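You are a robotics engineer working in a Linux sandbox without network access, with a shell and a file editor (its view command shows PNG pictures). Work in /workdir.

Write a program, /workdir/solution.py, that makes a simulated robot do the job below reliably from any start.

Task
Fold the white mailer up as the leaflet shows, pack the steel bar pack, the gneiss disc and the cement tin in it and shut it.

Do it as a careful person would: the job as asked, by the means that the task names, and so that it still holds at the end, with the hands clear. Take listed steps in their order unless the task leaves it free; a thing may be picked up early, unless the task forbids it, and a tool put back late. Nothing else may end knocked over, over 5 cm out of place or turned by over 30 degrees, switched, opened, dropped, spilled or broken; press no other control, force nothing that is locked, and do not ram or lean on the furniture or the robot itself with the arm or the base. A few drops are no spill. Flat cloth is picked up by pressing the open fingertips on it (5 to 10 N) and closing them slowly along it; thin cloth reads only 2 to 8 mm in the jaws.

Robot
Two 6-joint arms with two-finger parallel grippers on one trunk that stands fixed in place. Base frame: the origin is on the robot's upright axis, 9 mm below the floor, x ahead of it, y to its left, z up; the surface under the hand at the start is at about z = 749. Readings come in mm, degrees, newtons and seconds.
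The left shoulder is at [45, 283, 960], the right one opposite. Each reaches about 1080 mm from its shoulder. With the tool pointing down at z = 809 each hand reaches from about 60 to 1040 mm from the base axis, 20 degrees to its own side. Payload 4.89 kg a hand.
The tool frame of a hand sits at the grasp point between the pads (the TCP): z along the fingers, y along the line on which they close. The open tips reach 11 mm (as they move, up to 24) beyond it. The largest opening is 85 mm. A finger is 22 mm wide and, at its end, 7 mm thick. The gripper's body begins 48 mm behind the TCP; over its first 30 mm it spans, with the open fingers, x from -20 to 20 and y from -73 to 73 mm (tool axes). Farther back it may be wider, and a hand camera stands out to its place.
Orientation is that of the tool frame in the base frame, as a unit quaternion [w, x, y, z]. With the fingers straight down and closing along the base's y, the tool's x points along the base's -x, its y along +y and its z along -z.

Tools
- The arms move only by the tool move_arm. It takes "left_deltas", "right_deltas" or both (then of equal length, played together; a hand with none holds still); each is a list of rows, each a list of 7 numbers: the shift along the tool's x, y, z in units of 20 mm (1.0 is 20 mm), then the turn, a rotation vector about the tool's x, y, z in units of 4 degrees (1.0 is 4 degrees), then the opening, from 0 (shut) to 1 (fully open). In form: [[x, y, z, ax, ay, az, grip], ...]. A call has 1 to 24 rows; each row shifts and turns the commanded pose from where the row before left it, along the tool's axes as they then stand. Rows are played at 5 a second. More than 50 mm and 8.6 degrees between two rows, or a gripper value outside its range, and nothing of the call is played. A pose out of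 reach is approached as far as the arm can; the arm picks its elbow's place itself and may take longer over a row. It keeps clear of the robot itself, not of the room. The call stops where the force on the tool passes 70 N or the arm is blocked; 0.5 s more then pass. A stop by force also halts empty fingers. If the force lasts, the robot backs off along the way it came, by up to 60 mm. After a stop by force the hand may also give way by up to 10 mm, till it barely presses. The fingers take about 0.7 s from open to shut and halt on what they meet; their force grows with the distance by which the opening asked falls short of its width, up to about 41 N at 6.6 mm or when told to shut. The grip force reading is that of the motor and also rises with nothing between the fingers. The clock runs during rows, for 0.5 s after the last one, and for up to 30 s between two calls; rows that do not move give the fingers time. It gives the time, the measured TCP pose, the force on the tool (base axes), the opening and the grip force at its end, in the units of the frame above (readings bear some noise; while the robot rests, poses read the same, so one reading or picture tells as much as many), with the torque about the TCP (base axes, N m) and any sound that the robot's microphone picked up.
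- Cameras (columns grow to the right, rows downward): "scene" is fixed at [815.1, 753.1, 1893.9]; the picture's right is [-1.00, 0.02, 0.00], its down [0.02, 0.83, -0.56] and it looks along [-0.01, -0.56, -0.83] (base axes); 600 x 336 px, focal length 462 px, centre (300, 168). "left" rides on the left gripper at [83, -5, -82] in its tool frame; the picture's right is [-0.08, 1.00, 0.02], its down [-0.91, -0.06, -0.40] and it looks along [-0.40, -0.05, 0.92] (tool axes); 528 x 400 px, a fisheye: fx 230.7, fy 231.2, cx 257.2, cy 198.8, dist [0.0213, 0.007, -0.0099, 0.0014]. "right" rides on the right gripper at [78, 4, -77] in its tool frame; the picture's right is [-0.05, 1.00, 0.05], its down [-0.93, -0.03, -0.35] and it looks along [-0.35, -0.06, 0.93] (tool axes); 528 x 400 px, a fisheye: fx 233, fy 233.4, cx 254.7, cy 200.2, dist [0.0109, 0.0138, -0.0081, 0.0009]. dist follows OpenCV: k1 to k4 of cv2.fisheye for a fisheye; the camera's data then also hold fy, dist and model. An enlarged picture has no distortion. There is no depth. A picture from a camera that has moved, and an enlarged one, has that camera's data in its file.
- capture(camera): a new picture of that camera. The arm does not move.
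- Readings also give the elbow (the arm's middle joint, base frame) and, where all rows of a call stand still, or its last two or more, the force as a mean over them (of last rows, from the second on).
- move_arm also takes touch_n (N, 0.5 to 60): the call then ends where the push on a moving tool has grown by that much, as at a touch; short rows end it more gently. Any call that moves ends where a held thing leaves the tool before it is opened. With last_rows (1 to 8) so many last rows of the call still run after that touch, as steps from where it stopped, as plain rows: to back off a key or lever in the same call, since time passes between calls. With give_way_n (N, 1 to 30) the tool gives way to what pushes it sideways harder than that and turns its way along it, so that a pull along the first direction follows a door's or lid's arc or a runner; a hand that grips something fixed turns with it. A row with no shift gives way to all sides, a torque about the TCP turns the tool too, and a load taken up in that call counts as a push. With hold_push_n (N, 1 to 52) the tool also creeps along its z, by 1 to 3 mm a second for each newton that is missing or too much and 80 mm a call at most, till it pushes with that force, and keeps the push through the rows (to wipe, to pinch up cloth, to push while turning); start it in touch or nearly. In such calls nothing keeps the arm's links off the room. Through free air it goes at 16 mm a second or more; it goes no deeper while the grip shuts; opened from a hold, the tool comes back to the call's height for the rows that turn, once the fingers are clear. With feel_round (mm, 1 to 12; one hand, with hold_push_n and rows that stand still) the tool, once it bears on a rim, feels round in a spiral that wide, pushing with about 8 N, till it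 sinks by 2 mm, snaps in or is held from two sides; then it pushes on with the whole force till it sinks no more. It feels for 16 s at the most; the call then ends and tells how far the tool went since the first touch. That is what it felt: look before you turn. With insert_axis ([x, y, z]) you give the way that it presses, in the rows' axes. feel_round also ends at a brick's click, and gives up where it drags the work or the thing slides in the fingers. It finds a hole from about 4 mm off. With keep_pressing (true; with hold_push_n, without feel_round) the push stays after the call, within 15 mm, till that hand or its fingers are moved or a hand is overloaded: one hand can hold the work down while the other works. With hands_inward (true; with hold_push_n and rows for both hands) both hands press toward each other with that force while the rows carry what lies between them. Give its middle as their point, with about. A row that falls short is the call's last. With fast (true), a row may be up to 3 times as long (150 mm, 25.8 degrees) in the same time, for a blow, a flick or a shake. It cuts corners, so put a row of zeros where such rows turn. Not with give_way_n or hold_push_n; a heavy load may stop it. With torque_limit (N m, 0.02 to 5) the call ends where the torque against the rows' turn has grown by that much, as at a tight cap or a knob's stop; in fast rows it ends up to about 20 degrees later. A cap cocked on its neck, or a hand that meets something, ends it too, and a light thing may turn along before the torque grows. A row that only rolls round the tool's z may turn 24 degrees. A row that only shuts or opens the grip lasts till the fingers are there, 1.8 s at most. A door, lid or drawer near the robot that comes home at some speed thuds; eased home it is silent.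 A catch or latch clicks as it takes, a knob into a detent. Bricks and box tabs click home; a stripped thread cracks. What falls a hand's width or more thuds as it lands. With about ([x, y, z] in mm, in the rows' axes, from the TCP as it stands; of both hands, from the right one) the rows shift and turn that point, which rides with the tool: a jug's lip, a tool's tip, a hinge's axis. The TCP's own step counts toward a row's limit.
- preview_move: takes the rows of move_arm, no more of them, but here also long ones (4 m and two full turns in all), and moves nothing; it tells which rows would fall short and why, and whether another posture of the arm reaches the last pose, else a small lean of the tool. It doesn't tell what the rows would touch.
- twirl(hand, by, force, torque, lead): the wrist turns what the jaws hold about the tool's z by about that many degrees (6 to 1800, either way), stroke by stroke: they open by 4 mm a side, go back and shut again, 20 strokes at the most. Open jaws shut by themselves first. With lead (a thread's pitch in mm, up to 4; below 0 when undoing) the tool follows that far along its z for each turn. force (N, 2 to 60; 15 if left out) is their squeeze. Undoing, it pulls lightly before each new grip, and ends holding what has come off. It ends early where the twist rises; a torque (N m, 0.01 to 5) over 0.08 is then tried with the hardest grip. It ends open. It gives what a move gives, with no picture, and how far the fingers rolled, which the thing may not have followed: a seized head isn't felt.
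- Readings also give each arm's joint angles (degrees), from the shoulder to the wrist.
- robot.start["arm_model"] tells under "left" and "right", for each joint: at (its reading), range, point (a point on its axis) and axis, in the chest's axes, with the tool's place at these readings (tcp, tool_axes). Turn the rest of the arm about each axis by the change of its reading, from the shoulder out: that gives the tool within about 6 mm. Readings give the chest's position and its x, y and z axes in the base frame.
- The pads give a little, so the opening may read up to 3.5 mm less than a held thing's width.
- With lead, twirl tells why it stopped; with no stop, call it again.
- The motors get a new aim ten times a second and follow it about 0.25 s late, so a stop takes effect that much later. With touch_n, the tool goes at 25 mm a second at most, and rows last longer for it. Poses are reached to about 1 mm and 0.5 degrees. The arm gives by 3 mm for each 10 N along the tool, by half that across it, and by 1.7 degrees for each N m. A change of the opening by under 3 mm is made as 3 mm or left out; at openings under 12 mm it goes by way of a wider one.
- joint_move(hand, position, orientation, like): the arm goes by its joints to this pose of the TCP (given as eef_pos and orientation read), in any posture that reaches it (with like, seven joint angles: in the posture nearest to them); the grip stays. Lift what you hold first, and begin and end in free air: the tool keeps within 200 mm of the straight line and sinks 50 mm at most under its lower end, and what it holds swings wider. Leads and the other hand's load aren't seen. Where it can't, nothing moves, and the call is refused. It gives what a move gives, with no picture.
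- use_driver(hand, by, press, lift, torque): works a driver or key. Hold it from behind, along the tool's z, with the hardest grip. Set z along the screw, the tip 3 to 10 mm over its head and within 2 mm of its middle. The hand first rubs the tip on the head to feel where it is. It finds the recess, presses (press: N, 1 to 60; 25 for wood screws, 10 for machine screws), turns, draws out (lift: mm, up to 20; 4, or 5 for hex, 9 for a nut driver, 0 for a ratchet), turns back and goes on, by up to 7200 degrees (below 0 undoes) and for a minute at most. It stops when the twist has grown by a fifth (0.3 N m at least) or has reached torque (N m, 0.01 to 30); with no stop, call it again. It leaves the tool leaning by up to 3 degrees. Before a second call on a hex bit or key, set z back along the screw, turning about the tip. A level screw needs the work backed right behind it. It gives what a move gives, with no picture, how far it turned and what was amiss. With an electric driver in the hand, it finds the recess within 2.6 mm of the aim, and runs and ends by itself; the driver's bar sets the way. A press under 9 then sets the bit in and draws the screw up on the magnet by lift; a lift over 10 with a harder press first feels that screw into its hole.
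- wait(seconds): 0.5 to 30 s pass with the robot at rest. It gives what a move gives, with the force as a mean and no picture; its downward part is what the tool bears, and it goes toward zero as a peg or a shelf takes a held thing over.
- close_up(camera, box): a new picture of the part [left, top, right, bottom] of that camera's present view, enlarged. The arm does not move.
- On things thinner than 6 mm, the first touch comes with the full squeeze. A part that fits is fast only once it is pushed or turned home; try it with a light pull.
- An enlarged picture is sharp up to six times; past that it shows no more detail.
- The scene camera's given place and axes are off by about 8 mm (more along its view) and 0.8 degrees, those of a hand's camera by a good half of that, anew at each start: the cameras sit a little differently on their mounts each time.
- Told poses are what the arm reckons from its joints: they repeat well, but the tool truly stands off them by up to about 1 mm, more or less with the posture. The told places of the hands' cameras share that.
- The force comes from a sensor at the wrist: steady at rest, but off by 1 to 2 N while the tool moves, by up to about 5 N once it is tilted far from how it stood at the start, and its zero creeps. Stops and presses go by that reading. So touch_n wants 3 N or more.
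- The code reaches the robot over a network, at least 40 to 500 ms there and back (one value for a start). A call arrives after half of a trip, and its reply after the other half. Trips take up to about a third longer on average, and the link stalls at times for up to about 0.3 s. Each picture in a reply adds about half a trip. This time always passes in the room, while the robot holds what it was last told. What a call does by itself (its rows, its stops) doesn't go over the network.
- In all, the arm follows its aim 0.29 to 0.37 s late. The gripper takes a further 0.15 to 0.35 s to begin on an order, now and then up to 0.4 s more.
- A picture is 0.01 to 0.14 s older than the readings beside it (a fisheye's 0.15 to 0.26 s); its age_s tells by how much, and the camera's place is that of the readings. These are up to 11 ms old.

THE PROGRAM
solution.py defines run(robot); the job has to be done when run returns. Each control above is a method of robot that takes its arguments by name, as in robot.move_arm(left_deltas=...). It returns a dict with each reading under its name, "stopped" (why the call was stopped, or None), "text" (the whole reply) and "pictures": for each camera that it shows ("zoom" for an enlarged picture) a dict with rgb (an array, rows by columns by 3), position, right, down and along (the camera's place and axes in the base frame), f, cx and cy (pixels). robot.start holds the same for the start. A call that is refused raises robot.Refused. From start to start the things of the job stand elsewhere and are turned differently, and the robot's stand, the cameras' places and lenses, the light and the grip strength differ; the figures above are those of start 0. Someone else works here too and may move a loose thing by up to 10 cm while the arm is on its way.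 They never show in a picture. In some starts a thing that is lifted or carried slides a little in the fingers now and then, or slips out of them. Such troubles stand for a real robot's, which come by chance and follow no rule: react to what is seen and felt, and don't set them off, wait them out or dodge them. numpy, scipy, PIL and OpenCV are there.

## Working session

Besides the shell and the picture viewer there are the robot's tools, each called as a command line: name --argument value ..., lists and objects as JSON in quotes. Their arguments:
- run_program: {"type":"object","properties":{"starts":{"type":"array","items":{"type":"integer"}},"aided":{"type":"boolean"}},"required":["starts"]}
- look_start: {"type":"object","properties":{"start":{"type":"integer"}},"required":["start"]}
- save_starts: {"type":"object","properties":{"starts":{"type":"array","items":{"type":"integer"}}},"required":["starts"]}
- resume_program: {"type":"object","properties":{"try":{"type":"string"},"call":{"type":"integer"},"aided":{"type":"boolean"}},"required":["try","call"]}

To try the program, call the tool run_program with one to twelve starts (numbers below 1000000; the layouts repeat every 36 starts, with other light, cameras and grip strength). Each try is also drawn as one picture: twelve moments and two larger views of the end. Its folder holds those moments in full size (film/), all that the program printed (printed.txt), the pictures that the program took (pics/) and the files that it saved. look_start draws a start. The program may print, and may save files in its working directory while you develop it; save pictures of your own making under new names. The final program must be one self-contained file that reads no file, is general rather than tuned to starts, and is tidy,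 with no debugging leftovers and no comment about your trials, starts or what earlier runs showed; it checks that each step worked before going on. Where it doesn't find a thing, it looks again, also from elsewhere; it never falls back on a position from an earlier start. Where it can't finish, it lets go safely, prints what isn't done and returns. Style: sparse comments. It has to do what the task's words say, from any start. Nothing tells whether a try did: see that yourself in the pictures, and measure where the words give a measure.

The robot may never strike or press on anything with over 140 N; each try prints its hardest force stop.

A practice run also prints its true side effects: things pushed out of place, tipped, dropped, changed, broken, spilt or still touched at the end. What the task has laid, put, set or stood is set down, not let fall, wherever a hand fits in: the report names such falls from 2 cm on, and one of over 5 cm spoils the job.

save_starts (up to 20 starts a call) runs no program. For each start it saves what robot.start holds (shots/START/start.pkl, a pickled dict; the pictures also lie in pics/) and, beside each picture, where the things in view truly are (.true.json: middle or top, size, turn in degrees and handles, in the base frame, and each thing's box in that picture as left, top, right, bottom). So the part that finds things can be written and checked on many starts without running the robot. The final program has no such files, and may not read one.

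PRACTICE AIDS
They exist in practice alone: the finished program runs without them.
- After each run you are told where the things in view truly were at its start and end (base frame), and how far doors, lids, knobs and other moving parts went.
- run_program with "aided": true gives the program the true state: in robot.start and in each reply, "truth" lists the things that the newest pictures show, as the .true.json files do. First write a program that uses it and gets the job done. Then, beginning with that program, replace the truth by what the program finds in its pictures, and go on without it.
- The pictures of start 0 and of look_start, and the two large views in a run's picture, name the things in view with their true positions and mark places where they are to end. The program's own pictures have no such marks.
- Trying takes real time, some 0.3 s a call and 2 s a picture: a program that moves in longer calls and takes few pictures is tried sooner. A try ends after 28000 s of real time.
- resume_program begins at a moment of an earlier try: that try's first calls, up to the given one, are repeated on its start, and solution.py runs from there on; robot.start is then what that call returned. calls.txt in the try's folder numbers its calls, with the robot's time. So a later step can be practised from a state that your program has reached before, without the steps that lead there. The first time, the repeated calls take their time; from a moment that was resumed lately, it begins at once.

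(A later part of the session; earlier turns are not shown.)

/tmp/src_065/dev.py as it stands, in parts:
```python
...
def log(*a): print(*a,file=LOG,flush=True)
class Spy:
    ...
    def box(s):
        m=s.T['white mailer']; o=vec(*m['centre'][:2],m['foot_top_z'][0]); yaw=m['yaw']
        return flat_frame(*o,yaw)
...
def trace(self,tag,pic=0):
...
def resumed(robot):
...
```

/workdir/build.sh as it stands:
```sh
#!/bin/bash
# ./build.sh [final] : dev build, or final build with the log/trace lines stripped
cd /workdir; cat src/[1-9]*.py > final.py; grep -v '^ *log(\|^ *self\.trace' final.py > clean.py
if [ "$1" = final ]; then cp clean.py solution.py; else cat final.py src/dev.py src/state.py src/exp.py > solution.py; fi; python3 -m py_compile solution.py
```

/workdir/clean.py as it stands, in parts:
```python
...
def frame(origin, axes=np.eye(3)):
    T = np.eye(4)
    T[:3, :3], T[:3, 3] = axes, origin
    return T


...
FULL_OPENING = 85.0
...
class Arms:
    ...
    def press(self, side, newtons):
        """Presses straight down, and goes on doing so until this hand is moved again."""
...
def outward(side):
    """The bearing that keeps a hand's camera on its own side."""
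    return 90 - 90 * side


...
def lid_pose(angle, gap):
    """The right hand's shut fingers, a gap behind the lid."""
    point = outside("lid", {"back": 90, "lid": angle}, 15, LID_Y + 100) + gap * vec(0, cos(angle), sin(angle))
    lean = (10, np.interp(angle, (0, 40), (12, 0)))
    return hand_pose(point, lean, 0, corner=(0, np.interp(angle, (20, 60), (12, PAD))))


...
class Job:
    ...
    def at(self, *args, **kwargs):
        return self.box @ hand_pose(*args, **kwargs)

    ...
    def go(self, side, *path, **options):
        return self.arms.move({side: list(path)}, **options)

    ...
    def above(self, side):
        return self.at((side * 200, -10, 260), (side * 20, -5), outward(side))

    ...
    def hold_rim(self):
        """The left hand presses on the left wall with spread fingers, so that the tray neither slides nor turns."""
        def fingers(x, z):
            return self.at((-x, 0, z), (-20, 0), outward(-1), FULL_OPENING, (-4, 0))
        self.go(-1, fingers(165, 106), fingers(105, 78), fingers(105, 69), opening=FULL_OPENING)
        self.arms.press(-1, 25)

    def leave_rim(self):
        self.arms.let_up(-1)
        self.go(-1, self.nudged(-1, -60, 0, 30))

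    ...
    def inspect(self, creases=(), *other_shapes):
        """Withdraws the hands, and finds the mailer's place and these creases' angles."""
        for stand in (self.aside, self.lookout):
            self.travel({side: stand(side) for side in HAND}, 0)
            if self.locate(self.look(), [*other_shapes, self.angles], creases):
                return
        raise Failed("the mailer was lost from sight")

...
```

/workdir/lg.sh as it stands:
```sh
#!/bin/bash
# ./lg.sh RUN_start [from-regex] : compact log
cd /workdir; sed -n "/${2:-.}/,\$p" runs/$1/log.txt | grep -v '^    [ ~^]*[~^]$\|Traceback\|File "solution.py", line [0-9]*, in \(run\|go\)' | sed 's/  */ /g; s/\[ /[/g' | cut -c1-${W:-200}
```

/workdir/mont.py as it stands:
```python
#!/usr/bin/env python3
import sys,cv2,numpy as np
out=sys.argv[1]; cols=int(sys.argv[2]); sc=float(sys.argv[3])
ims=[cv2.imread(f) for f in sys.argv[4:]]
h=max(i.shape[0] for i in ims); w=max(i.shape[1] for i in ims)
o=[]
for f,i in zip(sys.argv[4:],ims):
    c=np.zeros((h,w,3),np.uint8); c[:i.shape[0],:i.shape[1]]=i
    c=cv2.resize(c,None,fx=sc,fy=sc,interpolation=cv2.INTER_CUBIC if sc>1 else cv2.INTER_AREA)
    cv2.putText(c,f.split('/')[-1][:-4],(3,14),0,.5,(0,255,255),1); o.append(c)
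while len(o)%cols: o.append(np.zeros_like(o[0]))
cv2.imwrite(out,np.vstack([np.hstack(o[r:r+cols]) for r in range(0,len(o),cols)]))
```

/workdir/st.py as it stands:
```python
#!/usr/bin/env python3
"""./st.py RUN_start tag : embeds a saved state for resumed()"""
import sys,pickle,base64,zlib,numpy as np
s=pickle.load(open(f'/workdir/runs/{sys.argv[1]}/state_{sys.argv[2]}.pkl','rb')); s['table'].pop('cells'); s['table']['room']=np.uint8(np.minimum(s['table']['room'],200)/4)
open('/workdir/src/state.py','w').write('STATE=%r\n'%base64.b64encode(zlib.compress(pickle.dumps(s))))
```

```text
truly, at the start (base frame, mm): white mailer middle [756.0, 113.0, 737.0], turned -139.0 degrees; steel bar pack middle [703.0, -116.0, 744.0], turned -88.0 degrees; white mailer inside top [759.0, 110.0, 738.0], turned -139.0 degrees; gneiss disc middle [529.0, -115.0, 745.0], turned 142.0 degrees; cement tin middle [882.0, 423.0, 744.0], turned -50.0 degrees; white mailer right inner wall middle [602.0, -21.0, 737.0], turned to 0.0 degrees (shut 90.0, open 0.0); white mailer left front ear middle [792.0, 265.0, 737.0], turned to -0.0 degrees (shut 90.0, open 0.0); white mailer front wall middle [695.0, 183.0, 737.0], turned to 0.0 degrees (shut 90.0, open 0.0); white mailer right wall top middle [628.0, 1.0, 737.0], turned to 0.0 degrees (shut 90.0, open 0.0); white mailer right outer wall middle [654.0, 24.0, 737.0], turned to 0.0 degrees (shut 90.0, open 0.0); white mailer right back ear middle [720.0, -40.0, 737.0], turned to 0.0 degrees (shut 90.0, open 0.0); white mailer right front ear middle [600.0, 98.0, 737.0], turned to -0.0 degrees (shut 90.0, open 0.0); white mailer left outer wall middle [858.0, 201.0, 737.0], turned to 0.0 degrees (shut 90.0, open 0.0); white mailer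 left wall top middle [884.0, 224.0, 737.0], turned to 0.0 degrees (shut 90.0, open 0.0); white mailer right lid wing middle [791.0, -103.0, 737.0], turned to 0.0 degrees (shut 90.0, open 0.0); white mailer left inner wall middle [910.0, 247.0, 737.0], turned to 0.0 degrees (shut 90.0, open 0.0)
truly, at the end (base frame, mm): white mailer right wall top middle [632.0, 38.0, 800.0], turned to 85.6 degrees (shut 90.0, open 0.0); white mailer left wall top middle [738.0, 208.0, 800.0], turned to 85.1 degrees (shut 90.0, open 0.0); white mailer right outer wall middle [630.0, 35.0, 769.0], turned to 89.6 degrees (shut 90.0, open 0.0); white mailer left outer wall middle [740.0, 211.0, 769.0], turned to 89.6 degrees (shut 90.0, open 0.0); white mailer right inner wall middle [634.0, 41.0, 770.0], turned to 93.8 degrees (shut 90.0, open 0.0); white mailer right lid wing middle [637.0, 47.0, 774.0], turned to 95.0 degrees (shut 90.0, open 0.0); white mailer left inner wall middle [736.0, 205.0, 770.0], turned to 94.2 degrees (shut 90.0, open 0.0); white mailer left lid wing middle [733.0, 200.0, 774.0], turned to 93.5 degrees (shut 90.0, open 0.0); white mailer lid middle [685.0, 123.0, 798.0], turned to 91.1 degrees (shut 90.0, open 0.0); white mailer front wall middle [632.0, 156.0, 768.0], turned to 89.3 degrees (shut 90.0, open 0.0); white mailer back wall middle [736.0, 91.0, 769.0], turned to 91.1 degrees (shut 90.0, open 0.0)
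truly, parts that move: white mailer right inner wall turns from 90 (shut) to 0 (open) degrees: 0 at the start, 0 to 120.6 on the way, 93.8 at the end; white mailer left front ear turns from 90 (shut) to 0 (open) degrees: -0 at the start, -25.5 to 161.5 on the way, 89.5 at the end; white mailer front wall turns from 90 (shut) to 0 (open) degrees: 0 at the start, -4.2 to 145.6 on the way, 89.3 at the end; white mailer right wall top turns from 90 (shut) to 0 (open) degrees: 0 at the start, 0 to 99.2 on the way, 85.6 at the end; white mailer right outer wall turns from 90 (shut) to 0 (open) degrees: 0 at the start, 0 to 90.4 on the way, 89.6 at the end; white mailer right back ear turns from 90 (shut) to 0 (open) degrees: 0 at the start, -14.9 to 156.7 on the way, 89.5 at the end; white mailer right front ear turns from 90 (shut) to 0 (open) degrees: -0 at the start, -25.5 to 158.2 on the way, 89.6 at the end; white mailer left outer wall turns from 90 (shut) to 0 (open) degrees: 0 at the start, 0 to 90.5 on the way, 89.6 at the end
done

start 249: the program ran to its end; ended at 746 s after 392 calls; force stops 0; side effects: none; picture: runs/066_start249/film.png
truly, at the start (base frame, mm): white mailer middle [739.0, 128.0, 737.0], turned -150.0 degrees; steel bar pack middle [961.0, 317.0, 744.0], turned 103.0 degrees; white mailer inside top [741.0, 125.0, 739.0], turned -150.0 degrees; gneiss disc middle [545.0, -269.0, 745.0], turned -69.0 degrees; cement tin middle [470.0, -115.0, 745.0], turned 134.0 degrees; white mailer right inner wall middle [563.0, 25.0, 737.0], turned to 0.0 degrees (shut 90.0, open 0.0); white mailer right back ear middle [676.0, -15.0, 737.0], turned to 0.0 degrees (shut 90.0, open 0.0); white mailer right front ear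 middle [583.0, 143.0, 737.0], turned to -0.0 degrees (shut 90.0, open 0.0); white mailer right lid wing middle [733.0, -90.0, 737.0], turned to 0.0 degrees (shut 90.0, open 0.0); white mailer right wall top middle [593.0, 42.0, 737.0], turned to 0.0 degrees (shut 90.0, open 0.0); white mailer front wall middle [693.0, 208.0, 737.0], turned to 0.0 degrees (shut 90.0, open 0.0); white mailer right outer wall middle [623.0, 60.0, 737.0], turned to 0.0 degrees (shut 90.0, open 0.0); white mailer left front ear middle [803.0, 271.0, 737.0], turned to -0.0 degrees (shut 90.0, open 0.0); white mailer lid middle [832.0, -31.0, 737.0], turned to -0.0 degrees (shut 90.0, open 0.0); white mailer back wall middle [786.0, 48.0, 737.0], turned to -0.0 degrees (shut 90.0, open 0.0); white mailer tuck flap middle [877.0, -107.0, 737.0], turned to -0.0 degrees (shut 90.0, open 0.0)
truly, at the end (base frame, mm): white mailer right wall top middle [617.0, -30.0, 801.0], turned to 86.5 degrees (shut 90.0, open 0.0); white mailer left wall top middle [720.0, 142.0, 801.0], turned to 86.1 degrees (shut 90.0, open 0.0); white mailer right outer wall middle [615.0, -33.0, 769.0], turned to 89.6 degrees (shut 90.0, open 0.0); white mailer left outer wall middle [722.0, 144.0, 769.0], turned to 89.6 degrees (shut 90.0, open 0.0); white mailer right inner wall middle [619.0, -27.0, 770.0], turned to 92.8 degrees (shut 90.0, open 0.0); white mailer right lid wing middle [623.0, -22.0, 775.0], turned to 94.8 degrees (shut 90.0, open 0.0); white mailer left inner wall middle [718.0, 138.0, 770.0], turned to 93.2 degrees (shut 90.0, open 0.0); white mailer left lid wing middle [715.0, 133.0, 775.0], turned to 94.5 degrees (shut 90.0, open 0.0); white mailer lid middle [669.0, 55.0, 798.0], turned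 to 91.2 degrees (shut 90.0, open 0.0); white mailer front wall middle [616.0, 88.0, 769.0], turned to 89.3 degrees (shut 90.0, open 0.0); white mailer tuck flap middle [618.0, 86.0, 768.0], turned to 88.4 degrees (shut 90.0, open 0.0); white mailer back wall middle [721.0, 24.0, 769.0], turned to 91.0 degrees (shut 90.0, open 0.0)
truly, parts that move: white mailer right inner wall turns from 90 (shut) to 0 (open) degrees: 0 at the start, 0 to 120.3 on the way, 92.8 at the end; white mailer right back ear turns from 90 (shut) to 0 (open) degrees: 0 at the start, -17.3 to 156.9 on the way, 89.5 at the end; white mailer right front ear turns from 90 (shut) to 0 (open) degrees: -0 at the start, -26.7 to 158.6 on the way, 89.5 at the end; white mailer right lid wing turns from 90 (shut) to 0 (open) degrees: 0 at the start, 0 to 160.9 on the way, 94.8 at the end; white mailer right wall top turns from 90 (shut) to 0 (open) degrees: 0 at the start, 0 to 99.2 on the way, 86.5 at the end; white mailer front wall turns from 90 (shut) to 0 (open) degrees: 0 at the start, -4.5 to 146 on the way, 89.3 at the end; white mailer right outer wall turns from 90 (shut) to 0 (open) degrees: 0 at the start, 0 to 90.4 on the way, 89.6 at the end; white mailer left front ear turns from 90 (shut) to 0 (open) degrees: -0 at the start, -26.7 to 160.8 on the way, 89.5 at the end
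done

start 174: the program ran to its end; ended at 843 s after 438 calls; force stops 0; side effects: none; picture: runs/066_start174/film.png
truly, at the start (base frame, mm): white mailer middle [785.0, 368.0, 741.0], turned 54.0 degrees; steel bar pack middle [678.0, 795.0, 748.0], turned 37.0 degrees; white mailer inside top [782.0, 370.0, 743.0], turned 54.0 degrees; gneiss disc middle [484.0, 99.0, 749.0], turned 168.0 degrees; cement tin middle [510.0, -27.0, 748.0], turned -86.0 degrees; white mailer tuck flap middle [564.0, 526.0, 741.0], turned to -0.0 degrees (shut 90.0, open 0.0); white mailer left inner wall middle [666.0, 202.0, 741.0], turned to 0.0 degrees (shut 90.0, open 0.0); white mailer left lid wing middle [567.0, 382.0, 741.0], turned to 0.0 degrees (shut 90.0, open 0.0); white mailer left wall top middle [686.0, 230.0, 741.0], turned to 0.0 degrees (shut 90.0, open 0.0); white mailer lid middle [635.0, 475.0, 741.0], turned to -0.0 degrees (shut 90.0, open 0.0); white mailer left outer wall middle [707.0, 258.0, 741.0], turned to 0.0 degrees (shut 90.0, open 0.0); white mailer left front ear middle [786.0, 211.0, 741.0], turned to -0.0 degrees (shut 90.0, open 0.0); white mailer left back ear middle [637.0, 318.0, 741.0], turned to 0.0 degrees (shut 90.0, open 0.0); white mailer right lid wing middle [702.0, 570.0, 741.0], turned to 0.0 degrees (shut 90.0, open 0.0); white mailer back wall middle [709.0, 422.0, 741.0], turned to -0.0 degrees (shut 90.0, open 0.0)
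truly, at the end (base frame, mm): white mailer right wall top middle [474.0, 15.0, 804.0], turned to 90.5 degrees (shut 90.0, open 0.0); white mailer left wall top middle [525.0, 209.0, 804.0], turned to 86.4 degrees (shut 90.0, open 0.0); white mailer right outer wall middle [473.0, 12.0, 773.0], turned to 89.6 degrees (shut 90.0, open 0.0); white mailer left outer wall middle [525.0, 212.0, 773.0], turned to 89.6 degrees (shut 90.0, open 0.0); white mailer right inner wall middle [475.0, 19.0, 773.0], turned to 88.9 degrees (shut 90.0, open 0.0); white mailer right lid wing middle [476.0, 25.0, 778.0], turned to 95.0 degrees (shut 90.0, open 0.0); white mailer left inner wall middle [524.0, 206.0, 774.0], turned to 92.9 degrees (shut 90.0, open 0.0); white mailer left lid wing middle [522.0, 199.0, 778.0], turned to 94.7 degrees (shut 90.0, open 0.0); white mailer lid middle [499.0, 112.0, 802.0], turned to 91.0 degrees (shut 90.0, open 0.0); white mailer front wall middle [439.0, 128.0, 772.0], turned to 89.2 degrees (shut 90.0, open 0.0); white mailer back wall middle [558.0, 97.0, 773.0], turned to 91.2 degrees (shut 90.0, open 0.0)
truly, parts that move: white mailer tuck flap turns from 90 (shut) to 0 (open) degrees: -0 at the start, -1.1 to 107.6 on the way, 88.6 at the end; white mailer left inner wall turns from 90 (shut) to 0 (open) degrees: 0 at the start, 0 to 118.4 on the way, 92.9 at the end; white mailer left lid wing turns from 90 (shut) to 0 (open) degrees: 0 at the start, 0 to 160.6 on the way, 94.7 at the end; white mailer left wall top turns from 90 (shut) to 0 (open) degrees: 0 at the start, 0 to 98.5 on the way, 86.4 at the end; white mailer lid turns from 90 (shut) to 0 (open) degrees: -0 at the start, -9.1 to 91 on the way, 91 at the end; white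 mailer left outer wall turns from 90 (shut) to 0 (open) degrees: 0 at the start, 0 to 90.4 on the way, 89.6 at the end; white mailer left front ear turns from 90 (shut) to 0 (open) degrees: -0 at the start, -23 to 158.8 on the way, 89.5 at the end; white mailer left back ear turns from 90 (shut) to 0 (open) degrees: 0 at the start, -13.1 to 159.5 on the way, 89.6 at the end
done
```

```bash
cd /workdir; cat src/70_lid.py; W=200 ./lg.sh 066_start239 'state 16' | grep -v '~~' | head -30; ./ev.sh 066 | head -40
```

```text
    # ------------------------------------------------------------ the lid

    def above(self, side):
        return self.at((side * 200, -10, 260), (side * 20, -5), outward(side))

    def pinch_flap(self, side, back=90):
        pose = self.box @ flap_pose(side, 0, self.angles["back"] + 0.7 * self.angles["lid"])
        self.go(side, self.above(side), pose @ frame(-55 * Z), pose, opening=45)
        self.go(side, pose, opening=16, rest=2)
        self.pinch(side, self.box @ flap_pose(side, 0, back))
        self.trace("flap held")

    def leave_flap(self, side):
        self.arms.grip(side, 40)
        self.go(side, self.arms.aim[side] @ frame(-55 * Z), self.above(side))

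    def fold_wing(self, side):
        def sweep(angle, r=42):
            return self.box @ wing_pose(side, angle, r)
        farthest = 164 if self.angles["wing", side] < 45 else 176
        self.pinch_flap(-side)
        self.go(side, frame(60 * Z) @ sweep(20, 110), sweep(-14, 85), sweep(-22), opening=0)
        self.go(side, *map(sweep, np.linspace(-10, farthest, 12)), speed=90)
        self.trace("wing")
        self.arms.wait(6)
        self.go(side, sweep(140), sweep(100), sweep(70, 55), sweep(50, 110))
        self.leave_flap(-side)

    def hold_rim(self):
        """The left hand presses on the left wall with spread fingers, so that the tray neither slides nor turns."""
        def fingers(x, z):
            return self.at((-x, 0, z), (-20, 0), outward(-1), FULL_OPENING, (-4, 0))
        self.go(-1, fingers(165, 106), fingers(105, 78), fingers(105, 69), opening=FULL_OPENING)
        self.arms.press(-1, 25)
        self.trace("rim held")

    def leave_rim(self):
        self.arms.let_up(-1)
        self.go(-1, self.nudged(-1, -60, 0, 30))

    def fold_flap(self):
        self.pinch_flap(1)
        self.hold_rim()
        self.go(1, *[self.box @ flap_pose(1, a) for a in np.linspace(10, 88, 8)])
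        self.trace("flap")
        self.arms.wait(4)
        self.go(1, *[self.box @ flap_pose(1, a) for a in (75, 62, 50)])
        self.leave_flap(1)
        self.leave_rim()

    def crease_lid(self):
        """Bends the lid down once with the flap outside, after which it stays half shut."""
        def push(angle, gap=0):
            return self.box @ lid_pose(angle, gap)
        self.hold_rim()
        self.go(1, self.at((190, 100, 215), (10, 5), 0), frame(25 * Z) @ push(0, 25), push(0, 10), opening=0)
        self.go(1, push(10), push(25), speed=80)
        if self.go(1, push(35), push(45), push(55), touch_n=8):
            raise Failed("a wing has caught on the rim")
        self.go(1, push(65), push(75), push(84), speed=80)
        self.trace("lid 84")
        self.arms.wait(4)
        self.go(1, push(70), push(55), push(40), frame(35 * Z) @ push(40), self.above(1))
        self.leave_rim()

    def shut_lid(self):
        """Curls the flap in behind the front wall with one finger, and presses the lid home with the other."""
        def rear_finger(y, z):
            return self.at((15, y, z), (0, 0), 0, STRADDLE, (0, -STRADDLE / 2))
        self.hold_rim()
        tucked = self.angles["lid"] > 70
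        if tucked:
            self.go(1, self.above(1), rear_finger(0, 130), opening=STRADDLE)
        else:
            start = self.box @ tuck_pose(self.angles["lid"] - 2, self.angles["flap"], 49)
            self.go(1, self.above(1), frame(45 * Z) @ start, opening=STRADDLE)
            self.go(1, start, speed=100)
            self.trace("straddle")
            for stage in ((56, 66, 49), (55, 82, 48), (53, 98, 47), (53, 116, 46), (62, 116, 43), (68, 111, 39)):
                self.go(1, self.box @ tuck_pose(*stage), speed=40)
                self.trace("tuck %d %d" % stage[:2])
        self.go(1, rear_finger(0, 74), speed=40)
        self.trace("over")
        self.go(1, rear_finger(-35, 69), speed=40)
        self.trace("near")
        self.go(1, rear_finger(-40, 54), speed=10, touch_n=15 if tucked else 7)
        self.trace("home")
        self.arms.wait(5)
        self.go(1, self.nudged(1, 0, 0, 100))
        self.leave_rim()
== state 16 call 367
-- 16 creasing the lid
369 712.8 rim held l[-109 1 65] e0 w86 F[4 -7 24] r[221 -70 170] e0 w0 F[-1 1 0] box [-2 0 0 0] bw=90 fw=90 liw=86 llw=96 low=90 lwt=94 riw=98 rlw=94 rwt=82 tf=50
 >> 372 touch
!! failed: a wing has caught on the rim
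 >> 374 stopped in row 1 (left hand): the held thing left the tool; the commanded pose is now the measured one
 fits 0.52 0.52 {'lid': 11, 'flap': 49}
 fits 0.52 0.52 {'lid': 11, 'flap': 49}
380 731.1 inspected l[-217 -80 170] e0 w0 F[1 -1 -1] r[223 -53 170] e0 w0 F[0 0 0] box [-3 -1 1 0] fw=90 liw=86 llw=96 low=90 lwt=94 l=9 riw=98 rlw=94 row=90 rwt=82 tf=49
!! not folded
382 740.8 rim held l[-109 1 65] e0 w86 F[4 -4 23] r[223 -53 170] e1 w0 F[0 0 0] box [-3 -1 1 0] bw=91 fw=90 liw=86 llw=96 low=90 lwt=94 l=9 riw=98 rlw=94 rwt=82 tf=49
 >> 385 touch
!! failed: a wing has caught on the rim
 >> 387 stopped in row 1 (left hand): the held thing left the tool; the commanded pose is now the measured one
 fits 0.52 0.52 {'lid': 11, 'flap': 49}
 fits 0.52 0.52 {'lid': 11, 'flap': 49}
394 763.1 inspected l[-216 -79 170] e1 w0 F[1 -2 -1] r[224 -53 171] e1 w0 F[0 1 0] box [-2 -1 0 0] fw=90 liw=86 llw=96 low=90 lwt=94 l=9 riw=98 rlw=94 row=90 rwt=82 tf=49
!! not folded
396 772.7 rim held l[-108 0 65] e0 w86 F[5 -7 24] r[224 -53 171] e2 w0 F[-1 1 0] box [-2 -1 0 0] bw=91 fw=90 liw=86 llw=96 low=90 lwt=94 l=9 riw=98 rlw=94 rwt=82 tf=49
 >> 399 touch
!! failed: a wing has caught on the rim
 >> 401 stopped in row 1 (left hand): the held thing left the tool; the commanded pose is now the measured one
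 fits 0.53 0.36 {'lid': 10, 'flap': 50}
 fits 0.52 0.51 {'lid': 11, 'flap': 49}
408 793.8 inspected l[-214 -79 170] e1 w0 F[1 -1 0] r[225 -49 169] e1 w0 F[0 1 0] box [-2 1 0 0] fw=90 liw=86 llw=96 low=90 lwt=94 l=9 riw=98 rlw=94 row=90 rwt=81 tf=49
!! not folded
 File "solution.py", line 2051, in play
 log('--',k,n); f(); j.save_state(k+1)
 File "solution.py", line 1920, in fold
 raise Failed(trouble)
174:229: >> 425 stopped in row 2 (right hand): LEFT
235:97: >> 190 left hand out of reach, : row 1 (row 1: the arm can't take that pose from this posture; short by 0.0 mm and 4.0 degrees)
236:218: >> 406 stopped in row 2 (right hand): LEFT
237:97: >> 191 left hand out of reach, : row 1 (row 1: the arm can't take that pose from this posture; short by 0.0 mm and 3.0 degrees)
237:216: >> 399 stopped in row 1 (left hand): LEFT
238:121: >> 218 stopped in row 2 (left hand): LEFT
238:122:!! failed: a thing slipped from the fingers
238:216: >> 394 stopped in row 2 (right hand): LEFT
239:206:!! failed: a wing has caught on the rim
239:207: >> 374 stopped in row 1 (left hand): LEFT
239:211:!! not folded
239:214:!! failed: a wing has caught on the rim
239:215: >> 387 stopped in row 1 (left hand): LEFT
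239:219:!! not folded
239:222:!! failed: a wing has caught on the rim
239:223: >> 401 stopped in row 1 (left hand): LEFT
239:227:!! not folded
240:171: >> 316 stopped in row 5 (right hand): LEFT
240:172:!! failed: a thing slipped from the fingers
240:223: >> 419 stopped in row 2 (right hand): LEFT
241:218: >> 415 stopped in row 2 (right hand): LEFT
242:215: >> 382 stopped in row 2 (right hand): LEFT
247:216: >> 402 stopped in row 2 (right hand): LEFT
248:211: >> 381 stopped in row 2 (right hand): LEFT
249:207: >> 379 stopped in row 2 (right hand): LEFT
```

```bash
cd /workdir && ./st.py 066_start239 16 && cat > src/exp.py <<'E'
def run(robot):
    r,j=resumed(robot); self=j; arms=j.arms
    def push(angle, gap=0): return self.box @ lid_pose(angle, gap)
    self.hold_rim()
    self.go(1, self.at((190, 100, 215), (10, 5), 0), frame(25 * Z) @ push(0, 25), push(0, 10), opening=0)
    j.trace('0',1)
    for a in (10,15,20,23,26,29):
        self.go(1,push(a),speed=30); j.trace('p%d'%a,a==29)
        log('   ',arms.reading['right_wrist_torque'],arms.reading['right_joint angles'],{k:r.T[k]['now'] for k in ('lid','right lid wing','left lid wing','right wall top','left wall top','back wall')})
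    r.capture(camera='left'); r.capture(camera='right')
E
./build.sh
```

```text
(no output)
```

resume_program --try "066_start239" --call 367 --aided true

```text
start 239: the program ran to its end; ended at 723 s after 14 calls; force stops 0; side effects: sp box lid is still touched; sp box left side is still touched; sp box left roll is still touched; picture: runs/067_start239/film.png
truly, at the start (base frame, mm): white mailer middle [732.0, 55.0, 745.0], turned -135.0 degrees; steel bar pack middle [632.0, -252.0, 753.0], turned 119.0 degrees; white mailer inside top [735.0, 52.0, 747.0], turned -135.0 degrees; gneiss disc middle [1002.0, 306.0, 753.0], turned 127.0 degrees; cement tin middle [437.0, -140.0, 753.0], turned -178.0 degrees; white mailer right lid wing middle [783.0, -158.0, 745.0], turned to 0.0 degrees (shut 90.0, open 0.0); white mailer right back ear middle [708.0, -100.0, 745.0], turned to 0.0 degrees (shut 90.0, open 0.0); white mailer right inner wall middle [588.0, -91.0, 745.0], turned to 0.0 degrees (shut 90.0, open 0.0); white mailer right wall top middle [612.0, -66.0, 745.0], turned to 0.0 degrees (shut 90.0, open 0.0); white mailer left front ear middle [756.0, 210.0, 745.0], turned to -0.0 degrees (shut 90.0, open 0.0); white mailer front wall middle [666.0, 120.0, 745.0], turned to 0.0 degrees (shut 90.0, open 0.0); white mailer right outer wall middle [637.0, -41.0, 745.0], turned to 0.0 degrees (shut 90.0, open 0.0); white mailer lid middle [863.0, -75.0, 745.0], turned to -0.0 degrees (shut 90.0, open 0.0); white mailer tuck flap middle [926.0, -136.0, 745.0], turned to -0.0 degrees (shut 90.0, open 0.0); white mailer back wall middle [798.0, -11.0, 745.0], turned to -0.0 degrees (shut 90.0, open 0.0); white mailer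 left outer wall middle [826.0, 151.0, 745.0], turned to 0.0 degrees (shut 90.0, open 0.0)
truly, at the end (base frame, mm): white mailer middle [663.0, 110.0, 745.0], turned -123.0 degrees; steel bar pack middle [697.0, 156.0, 756.0], turned 148.0 degrees; gneiss disc middle [612.0, 77.0, 756.0], turned 87.0 degrees; cement tin middle [675.0, 77.0, 756.0], turned 150.0 degrees; white mailer left wall top middle [717.0, 194.0, 808.0], turned to 93.7 degrees (shut 90.0, open 0.0); white mailer left outer wall middle [719.0, 197.0, 777.0], turned to 89.7 degrees (shut 90.0, open 0.0); white mailer left lid wing middle [724.0, 177.0, 855.0], turned to 95.6 degrees (shut 90.0, open 0.0); white mailer tuck flap middle [652.0, 117.0, 927.0], turned to 49.5 degrees (shut 90.0, open 0.0); white mailer lid middle [694.0, 90.0, 864.0], turned to 21.6 degrees (shut 90.0, open 0.0); white mailer right lid wing middle [627.0, 26.0, 855.0], turned to 93.7 degrees (shut 90.0, open 0.0); white mailer front wall middle [611.0, 143.0, 777.0], turned to 89.8 degrees (shut 90.0, open 0.0); white mailer back wall middle [714.0, 77.0, 777.0], turned to 91.2 degrees (shut 90.0, open 0.0); white mailer right wall top middle [609.0, 26.0, 809.0], turned to 81.5 degrees (shut 90.0, open 0.0); white mailer right inner wall middle [611.0, 29.0, 778.0], turned to 97.8 degrees (shut 90.0, open 0.0); white mailer right outer wall middle [607.0, 23.0, 777.0], turned to 89.6 degrees (shut 90.0, open 0.0); white mailer right front ear middle [580.0, 44.0, 776.0], turned to 89.6 degrees (shut 90.0, open 0.0)
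truly, parts that move: white mailer right lid wing turns from 90 (shut) to 0 (open) degrees: 0 at the start, 0 to 159.3 on the way, 93.7 at the end; white mailer right back ear turns from 90 (shut) to 0 (open) degrees: 0 at the start, -15 to 155.1 on the way, 89.5 at the end; white mailer right inner wall turns from 90 (shut) to 0 (open) degrees: 0 at the start, 0 to 120.6 on the way, 97.8 at the end; white mailer right wall top turns from 90 (shut) to 0 (open) degrees: 0 at the start, 0 to 98.7 on the way, 81.5 at the end; white mailer left front ear turns from 90 (shut) to 0 (open) degrees: -0 at the start, -27.9 to 161.9 on the way, 89.6 at the end; white mailer front wall turns from 90 (shut) to 0 (open) degrees: 0 at the start, -4.1 to 147.1 on the way, 89.8 at the end; white mailer right outer wall turns from 90 (shut) to 0 (open) degrees: 0 at the start, 0 to 90.4 on the way, 89.6 at the end; white mailer lid turns from 90 (shut) to 0 (open) degrees: -0 at the start, -4.3 to 21.6 on the way, 21.6 at the end
```

```bash
cd /workdir && W=230 ./lg.sh 067_start239 | cut -c1-230; ls runs/067_start239/pics
```

```text
 3 709.8 rim held l[-108 1 65] e0 w86 F[6 -5 24] r[221 -70 170] e1 w0 F[0 2 0] box [-2 0 0 0] bw=90 fw=90 lbe=90 lfe=90 liw=86 llw=96 low=90 lwt=94 rlw=94 tf=50
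 5 714.2 0 l[-108 1 65] e0 w86 F[4 -4 24] r[14 84 162] e1 w0 F[1 1 1] box [-2 0 0 0] bw=90 fw=90 lbe=90 lfe=90 liw=86 llw=96 low=90 lwt=94 rlw=94 tf=50
 6 717.1 p10 l[-108 1 65] e0 w86 F[3 -5 24] r[14 57 161] e1 w0 F[1 2 2] box [-2 0 0 0] bw=91 fw=90 lbe=90 lfe=90 liw=86 llw=96 low=90 lwt=94 l=7 rlw=94 tf=50
 [0.16, 0.07, 0.03] [22.9, 44.3, 0.0, 61.5, 108.2, 76.6, -36.7] {'lid': 6.7, 'right lid wing': 93.7, 'left lid wing': 95.6, 'right wall top': 81.5, 'left wall top': 93.7, 'back wall': 91.2}
 7 718.2 p15 l[-108 1 65] e0 w86 F[3 -5 24] r[14 49 159] e1 w0 F[1 4 1] box [-2 0 0 0] bw=91 fw=90 lbe=90 lfe=90 liw=86 llw=96 low=90 lwt=94 l=11 rlw=94 tf=50
 [0.12, 0.19, 0.08] [23.7, 43.3, 0.0, 63.6, 110.7, 77.7, -35.4] {'lid': 11.3, 'right lid wing': 93.7, 'left lid wing': 95.6, 'right wall top': 81.5, 'left wall top': 93.7, 'back wall': 91.2}
 8 719.5 p20 l[-108 1 65] e0 w86 F[3 -5 24] r[14 41 158] e1 w0 F[0 3 1] box [-2 0 0 0] bw=91 fw=90 lbe=90 lfe=90 liw=86 llw=96 low=90 lwt=94 l=16 rlw=94 tf=50
 [-0.01, 0.05, 0.04] [24.7, 42.6, 0.0, 65.3, 112.6, 79.1, -34.6] {'lid': 16.0, 'right lid wing': 93.7, 'left lid wing': 95.6, 'right wall top': 81.5, 'left wall top': 93.7, 'back wall': 91.2}
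 9 720.5 p23 l[-108 1 65] e0 w86 F[3 -5 24] r[14 35 156] e1 w0 F[0 3 1] box [-2 0 0 0] bw=91 fw=90 lbe=90 lfe=90 liw=86 llw=96 low=90 lwt=94 l=19 rlw=94 tf=50
 [-0.04, 0.11, 0.06] [25.4, 41.9, 0.0, 66.8, 114.4, 80.1, -34.0] {'lid': 19.4, 'right lid wing': 93.7, 'left lid wing': 95.6, 'right wall top': 81.5, 'left wall top': 93.7, 'back wall': 91.2}
 10 721.5 p26 l[-108 0 65] e1 w86 F[2 -8 24] r[14 31 155] e2 w0 F[0 7 4] box [-2 -1 -1 0] bw=91 fw=90 lbe=90 lfe=90 liw=86 llw=96 low=90 lwt=94 l=20 rlw=94 tf=50
 [-0.01, 0.03, 0.05] [25.9, 41.7, 0.0, 67.3, 114.9, 81.0, -33.6] {'lid': 20.5, 'right lid wing': 93.7, 'left lid wing': 95.6, 'right wall top': 81.5, 'left wall top': 93.7, 'back wall': 91.2}
 12 722.4 p29 l[-109 -1 65] e2 w86 F[1 -11 24] r[15 27 154] e3 w0 F[4 8 6] box [-2 -3 -3 0] bw=91 fw=90 lbe=90 lfe=90 liw=86 llw=96 low=90 lwt=94 l=22 rlw=94 tf=50
 [-0.08, 0.11, 0.09] [26.4, 41.2, 0.0, 68.5, 116.4, 81.9, -32.7] {'lid': 21.5, 'right lid wing': 93.7, 'left lid wing': 95.6, 'right wall top': 81.5, 'left wall top': 93.7, 'back wall': 91.2}
416_scene.json
416_scene.png
417_scene.json
417_scene.png
421_zoom.json
421_zoom.png
428_zoom.json
428_zoom.png
429_left.json
429_left.png
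430_right.json
430_right.png
```

```bash
cd /workdir && ./mont.py pics/m.png 2 1.4 runs/067_start239/pics/428_zoom.png runs/067_start239/pics/429_left.png runs/067_start239/pics/430_right.png; grep -h 'rim held' runs/0[56][0246]_start*/log.txt | grep 'tf=[45]' | grep -v ' l=[1-9][0-9]' | python3 -c "
import sys,re
R=[tuple(int((re.search(r'\b'+k+r'=(\d+)',l) or [0,0])[1]) for k in('rwt','rlw','lwt','llw')) for l in sys.stdin]
print(sorted(R))"
```

```text
[(81, 95, 88, 97), (82, 94, 94, 96), (82, 94, 94, 96), (82, 94, 94, 96), (83, 95, 84, 96), (84, 95, 88, 94), (84, 95, 92, 95), (85, 94, 87, 96), (85, 94, 89, 96), (85, 94, 90, 95), (85, 95, 92, 96), (86, 94, 90, 95), (86, 95, 85, 94), (86, 95, 86, 94), (86, 95, 86, 96), (86, 96, 86, 94), (86, 96, 89, 95), (87, 94, 92, 97), (87, 95, 86, 96), (87, 95, 88, 95), (87, 96, 92, 95), (88, 94, 87, 95), (88, 95, 85, 94), (88, 95, 85, 94), (88, 95, 86, 95), (88, 95, 86, 96), (88, 95, 91, 95), (88, 95, 93, 96), (89, 94, 84, 95), (89, 95, 84, 95), (89, 95, 84, 95), (89, 95, 86, 94), (89, 95, 87, 95), (90, 94, 88, 96), (90, 95, 84, 95), (90, 95, 85, 95), (90, 95, 86, 95), (90, 97, 87, 96), (91, 95, 82, 95), (91, 95, 86, 95), (92, 94, 85, 96), (92, 95, 84, 95), (92, 96, 83, 94), (93, 95, 87, 95)]
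```

View /workdir/pics/m.png

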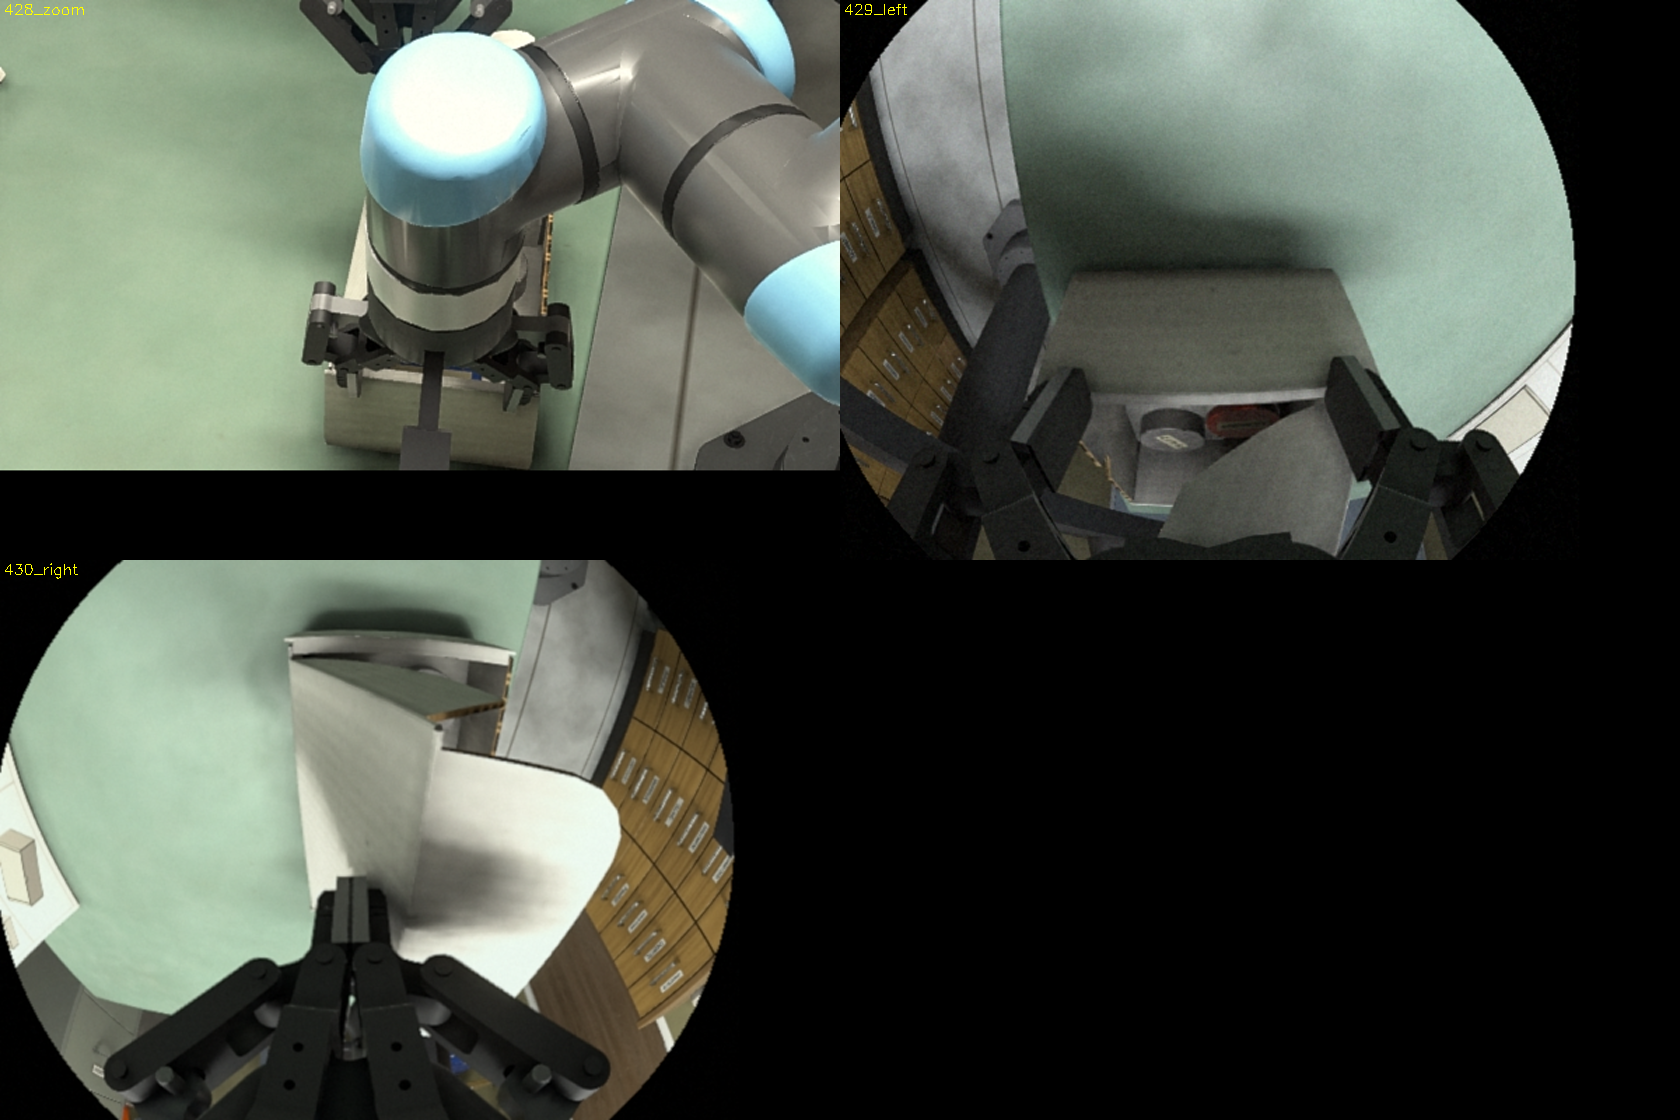

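```bash
cd /workdir && cat > src/exp.py <<'E'
def run(robot):
    r,j=resumed(robot); self=j; arms=j.arms; globals()['ONLY']=('lid',)
    def push(angle, gap=0): return self.box @ lid_pose(angle, gap)
    for lean in (20,28):
        def fingers(x, z): return self.at((-x, 0, z), (-lean, 0), outward(-1), FULL_OPENING, (-4, 0))
        self.go(-1, fingers(165, 106), fingers(105, 78), fingers(105, 69), opening=FULL_OPENING)
        self.arms.press(-1, 25)
        self.go(1, self.at((190, 100, 215), (10, 5), 0), frame(25 * Z) @ push(0, 25), push(0, 10), opening=0)
        for a in (15,23,26,29,32):
            self.go(1,push(a),speed=30); j.trace('p%d'%a)
            log('   torque x10',self.box[:3,:3].T@arms.reading['left_wrist_torque']*10)
        self.go(1,push(0,10),frame(35 * Z) @ push(0,10), self.above(1)); self.leave_rim()
        self.inspect()
E
./build.sh
```

```text
(no output)
```

resume_program --try "066_start239" --call 367 --aided true

```text
start 239: the program ran to its end; ended at 765 s after 33 calls; force stops 0; side effects: none; picture: runs/068_start239/film.png
truly, at the start (base frame, mm): white mailer middle [732.0, 55.0, 745.0], turned -135.0 degrees; steel bar pack middle [632.0, -252.0, 753.0], turned 119.0 degrees; white mailer inside top [735.0, 52.0, 747.0], turned -135.0 degrees; gneiss disc middle [1002.0, 306.0, 753.0], turned 127.0 degrees; cement tin middle [437.0, -140.0, 753.0], turned -178.0 degrees; white mailer right lid wing middle [783.0, -158.0, 745.0], turned to 0.0 degrees (shut 90.0, open 0.0); white mailer right back ear middle [708.0, -100.0, 745.0], turned to 0.0 degrees (shut 90.0, open 0.0); white mailer right inner wall middle [588.0, -91.0, 745.0], turned to 0.0 degrees (shut 90.0, open 0.0); white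 mailer right wall top middle [612.0, -66.0, 745.0], turned to 0.0 degrees (shut 90.0, open 0.0); white mailer left front ear middle [756.0, 210.0, 745.0], turned to -0.0 degrees (shut 90.0, open 0.0); white mailer front wall middle [666.0, 120.0, 745.0], turned to 0.0 degrees (shut 90.0, open 0.0); white mailer right outer wall middle [637.0, -41.0, 745.0], turned to 0.0 degrees (shut 90.0, open 0.0); white mailer lid middle [863.0, -75.0, 745.0], turned to -0.0 degrees (shut 90.0, open 0.0); white mailer tuck flap middle [926.0, -136.0, 745.0], turned to -0.0 degrees (shut 90.0, open 0.0); white mailer back wall middle [798.0, -11.0, 745.0], turned to -0.0 degrees (shut 90.0, open 0.0); white mailer left outer wall middle [826.0, 151.0, 745.0], turned to 0.0 degrees (shut 90.0, open 0.0)
truly, at the end (base frame, mm): white mailer middle [660.0, 112.0, 745.0], turned -125.0 degrees; steel bar pack middle [696.0, 156.0, 756.0], turned 146.0 degrees; white mailer inside top [663.0, 109.0, 747.0], turned -125.0 degrees; gneiss disc middle [609.0, 80.0, 756.0], turned 85.0 degrees; cement tin middle [671.0, 78.0, 756.0], turned 147.0 degrees; white mailer left lid wing middle [732.0, 170.0, 863.0], turned to 95.6 degrees (shut 90.0, open 0.0); white mailer right lid wing middle [628.0, 23.0, 863.0], turned to 93.7 degrees (shut 90.0, open 0.0); white mailer left wall top middle [718.0, 193.0, 808.0], turned to 93.7 degrees (shut 90.0, open 0.0); white mailer right wall top middle [602.0, 30.0, 809.0], turned to 81.5 degrees (shut 90.0, open 0.0); white mailer left outer wall middle [720.0, 196.0, 777.0], turned to 89.6 degrees (shut 90.0, open 0.0); white mailer left inner wall middle [716.0, 190.0, 777.0], turned to 85.6 degrees (shut 90.0, open 0.0); white mailer right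 outer wall middle [600.0, 27.0, 777.0], turned to 89.6 degrees (shut 90.0, open 0.0); white mailer right inner wall middle [605.0, 33.0, 778.0], turned to 97.8 degrees (shut 90.0, open 0.0); white mailer tuck flap middle [669.0, 105.0, 939.0], turned to 49.2 degrees (shut 90.0, open 0.0); white mailer lid middle [699.0, 84.0, 867.0], turned to 10.7 degrees (shut 90.0, open 0.0); white mailer front wall middle [610.0, 147.0, 777.0], turned to 89.8 degrees (shut 90.0, open 0.0)
truly, parts that move: white mailer right lid wing turns from 90 (shut) to 0 (open) degrees: 0 at the start, 0 to 93.7 on the way, 93.7 at the end; white mailer right back ear turns from 90 (shut) to 0 (open) degrees: 0 at the start, 0 to 0 on the way, 0 at the end; white mailer right inner wall turns from 90 (shut) to 0 (open) degrees: 0 at the start, 0 to 97.8 on the way, 97.8 at the end; white mailer right wall top turns from 90 (shut) to 0 (open) degrees: 0 at the start, 0 to 81.5 on the way, 81.5 at the end; white mailer left front ear turns from 90 (shut) to 0 (open) degrees: -0 at the start, -0 to -0 on the way, -0 at the end; white mailer front wall turns from 90 (shut) to 0 (open) degrees: 0 at the start, 0 to 89.8 on the way, 89.8 at the end; white mailer right outer wall turns from 90 (shut) to 0 (open) degrees: 0 at the start, 0 to 89.6 on the way, 89.6 at the end; white mailer lid turns from 90 (shut) to 0 (open) degrees: -0 at the start, -0 to 27.9 on the way, 10.7 at the end
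```

```bash
cd /workdir && W=130 ./lg.sh 068_start239 | grep -v '~~'
```

```text
 5 717.2 p15 l[-108 1 65] e0 w86 F[3 -5 25] r[14 49 160] e1 w0 F[1 3 0] box [-2 0 0 0] llw=96 l=11 rlw=94
 torque x10 [1.3 -1.1 1.1]
 6 718.6 p23 l[-108 1 65] e0 w86 F[3 -5 25] r[14 35 156] e1 w0 F[0 3 2] box [-2 0 0 0] llw=96 l=19 rlw=94
 torque x10 [1.9 -1.3 0.9]
 7 719.6 p26 l[-108 0 65] e1 w86 F[3 -7 25] r[15 31 155] e2 w0 F[-1 8 4] box [-2 -1 -1 0] llw=96 l=21 rlw=94
 torque x10 [3.4 0.1 -2. ]
 8 720.6 p29 l[-109 -1 65] e2 w86 F[3 -10 24] r[15 27 155] e3 w0 F[0 9 6] box [-3 -3 -2 0] llw=96 l=22 rlw=94
 torque x10 [4.8 0.4 -2.1]
 9 721.6 p32 l[-110 0 64] e3 w87 F[0 -7 21] r[15 20 150] e1 w0 F[0 4 3] box [-1 -7 -5 0] llw=96 l=24 rlw=94
 torque x10 [0.1 -1.2 -1.3]
 >> 11 stopped in row 1 (left hand): the held thing left the tool; the commanded pose is now the measured one
 fits 0.52 0.51 {'lid': 10, 'flap': 50}
 17 733.0 inspected l[-214 -84 170] e0 w0 F[1 -1 -1] r[226 -44 170] e1 w0 F[0 1 1] box [-2 -1 1 0] llw=96 l=8 rlw=94
 21 748.6 p15 l[-110 1 64] e0 w86 F[4 -4 26] r[16 49 160] e1 w0 F[0 1 1] box [-2 -1 1 0] llw=96 l=11 rlw=94
 torque x10 [0.4 -1.2 1.6]
 22 750.0 p23 l[-110 1 64] e0 w86 F[4 -4 26] r[16 35 156] e1 w0 F[0 2 1] box [-2 -1 1 0] llw=96 l=18 rlw=94
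 torque x10 [0.3 -1. 1.8]
 23 751.0 p26 l[-110 1 64] e0 w86 F[4 -4 26] r[16 30 154] e2 w0 F[-1 3 1] box [-2 -1 1 0] llw=96 l=22 rlw=94
 torque x10 [0.7 -0.8 1.8]
 24 752.0 p29 l[-110 1 64] e0 w86 F[4 -4 26] r[16 25 152] e1 w0 F[-1 3 1] box [-2 -1 1 0] llw=96 l=25 rlw=94
 torque x10 [0.3 -0.8 1.7]
 25 753.2 p32 l[-110 1 64] e1 w86 F[3 -4 25] r[16 20 150] e1 w0 F[0 3 2] box [-2 -1 1 0] llw=96 l=28 rlw=94
 torque x10 [0.4 -0.9 1.6]
 fits 0.54 0.54 {'lid': 13, 'flap': 49}
 33 764.5 inspected l[-220 -69 171] e1 w0 F[1 -1 0] r[222 -69 170] e0 w0 F[-1 1 0] box [-3 -1 1 0] llw=96 l=11 rlw=94
```

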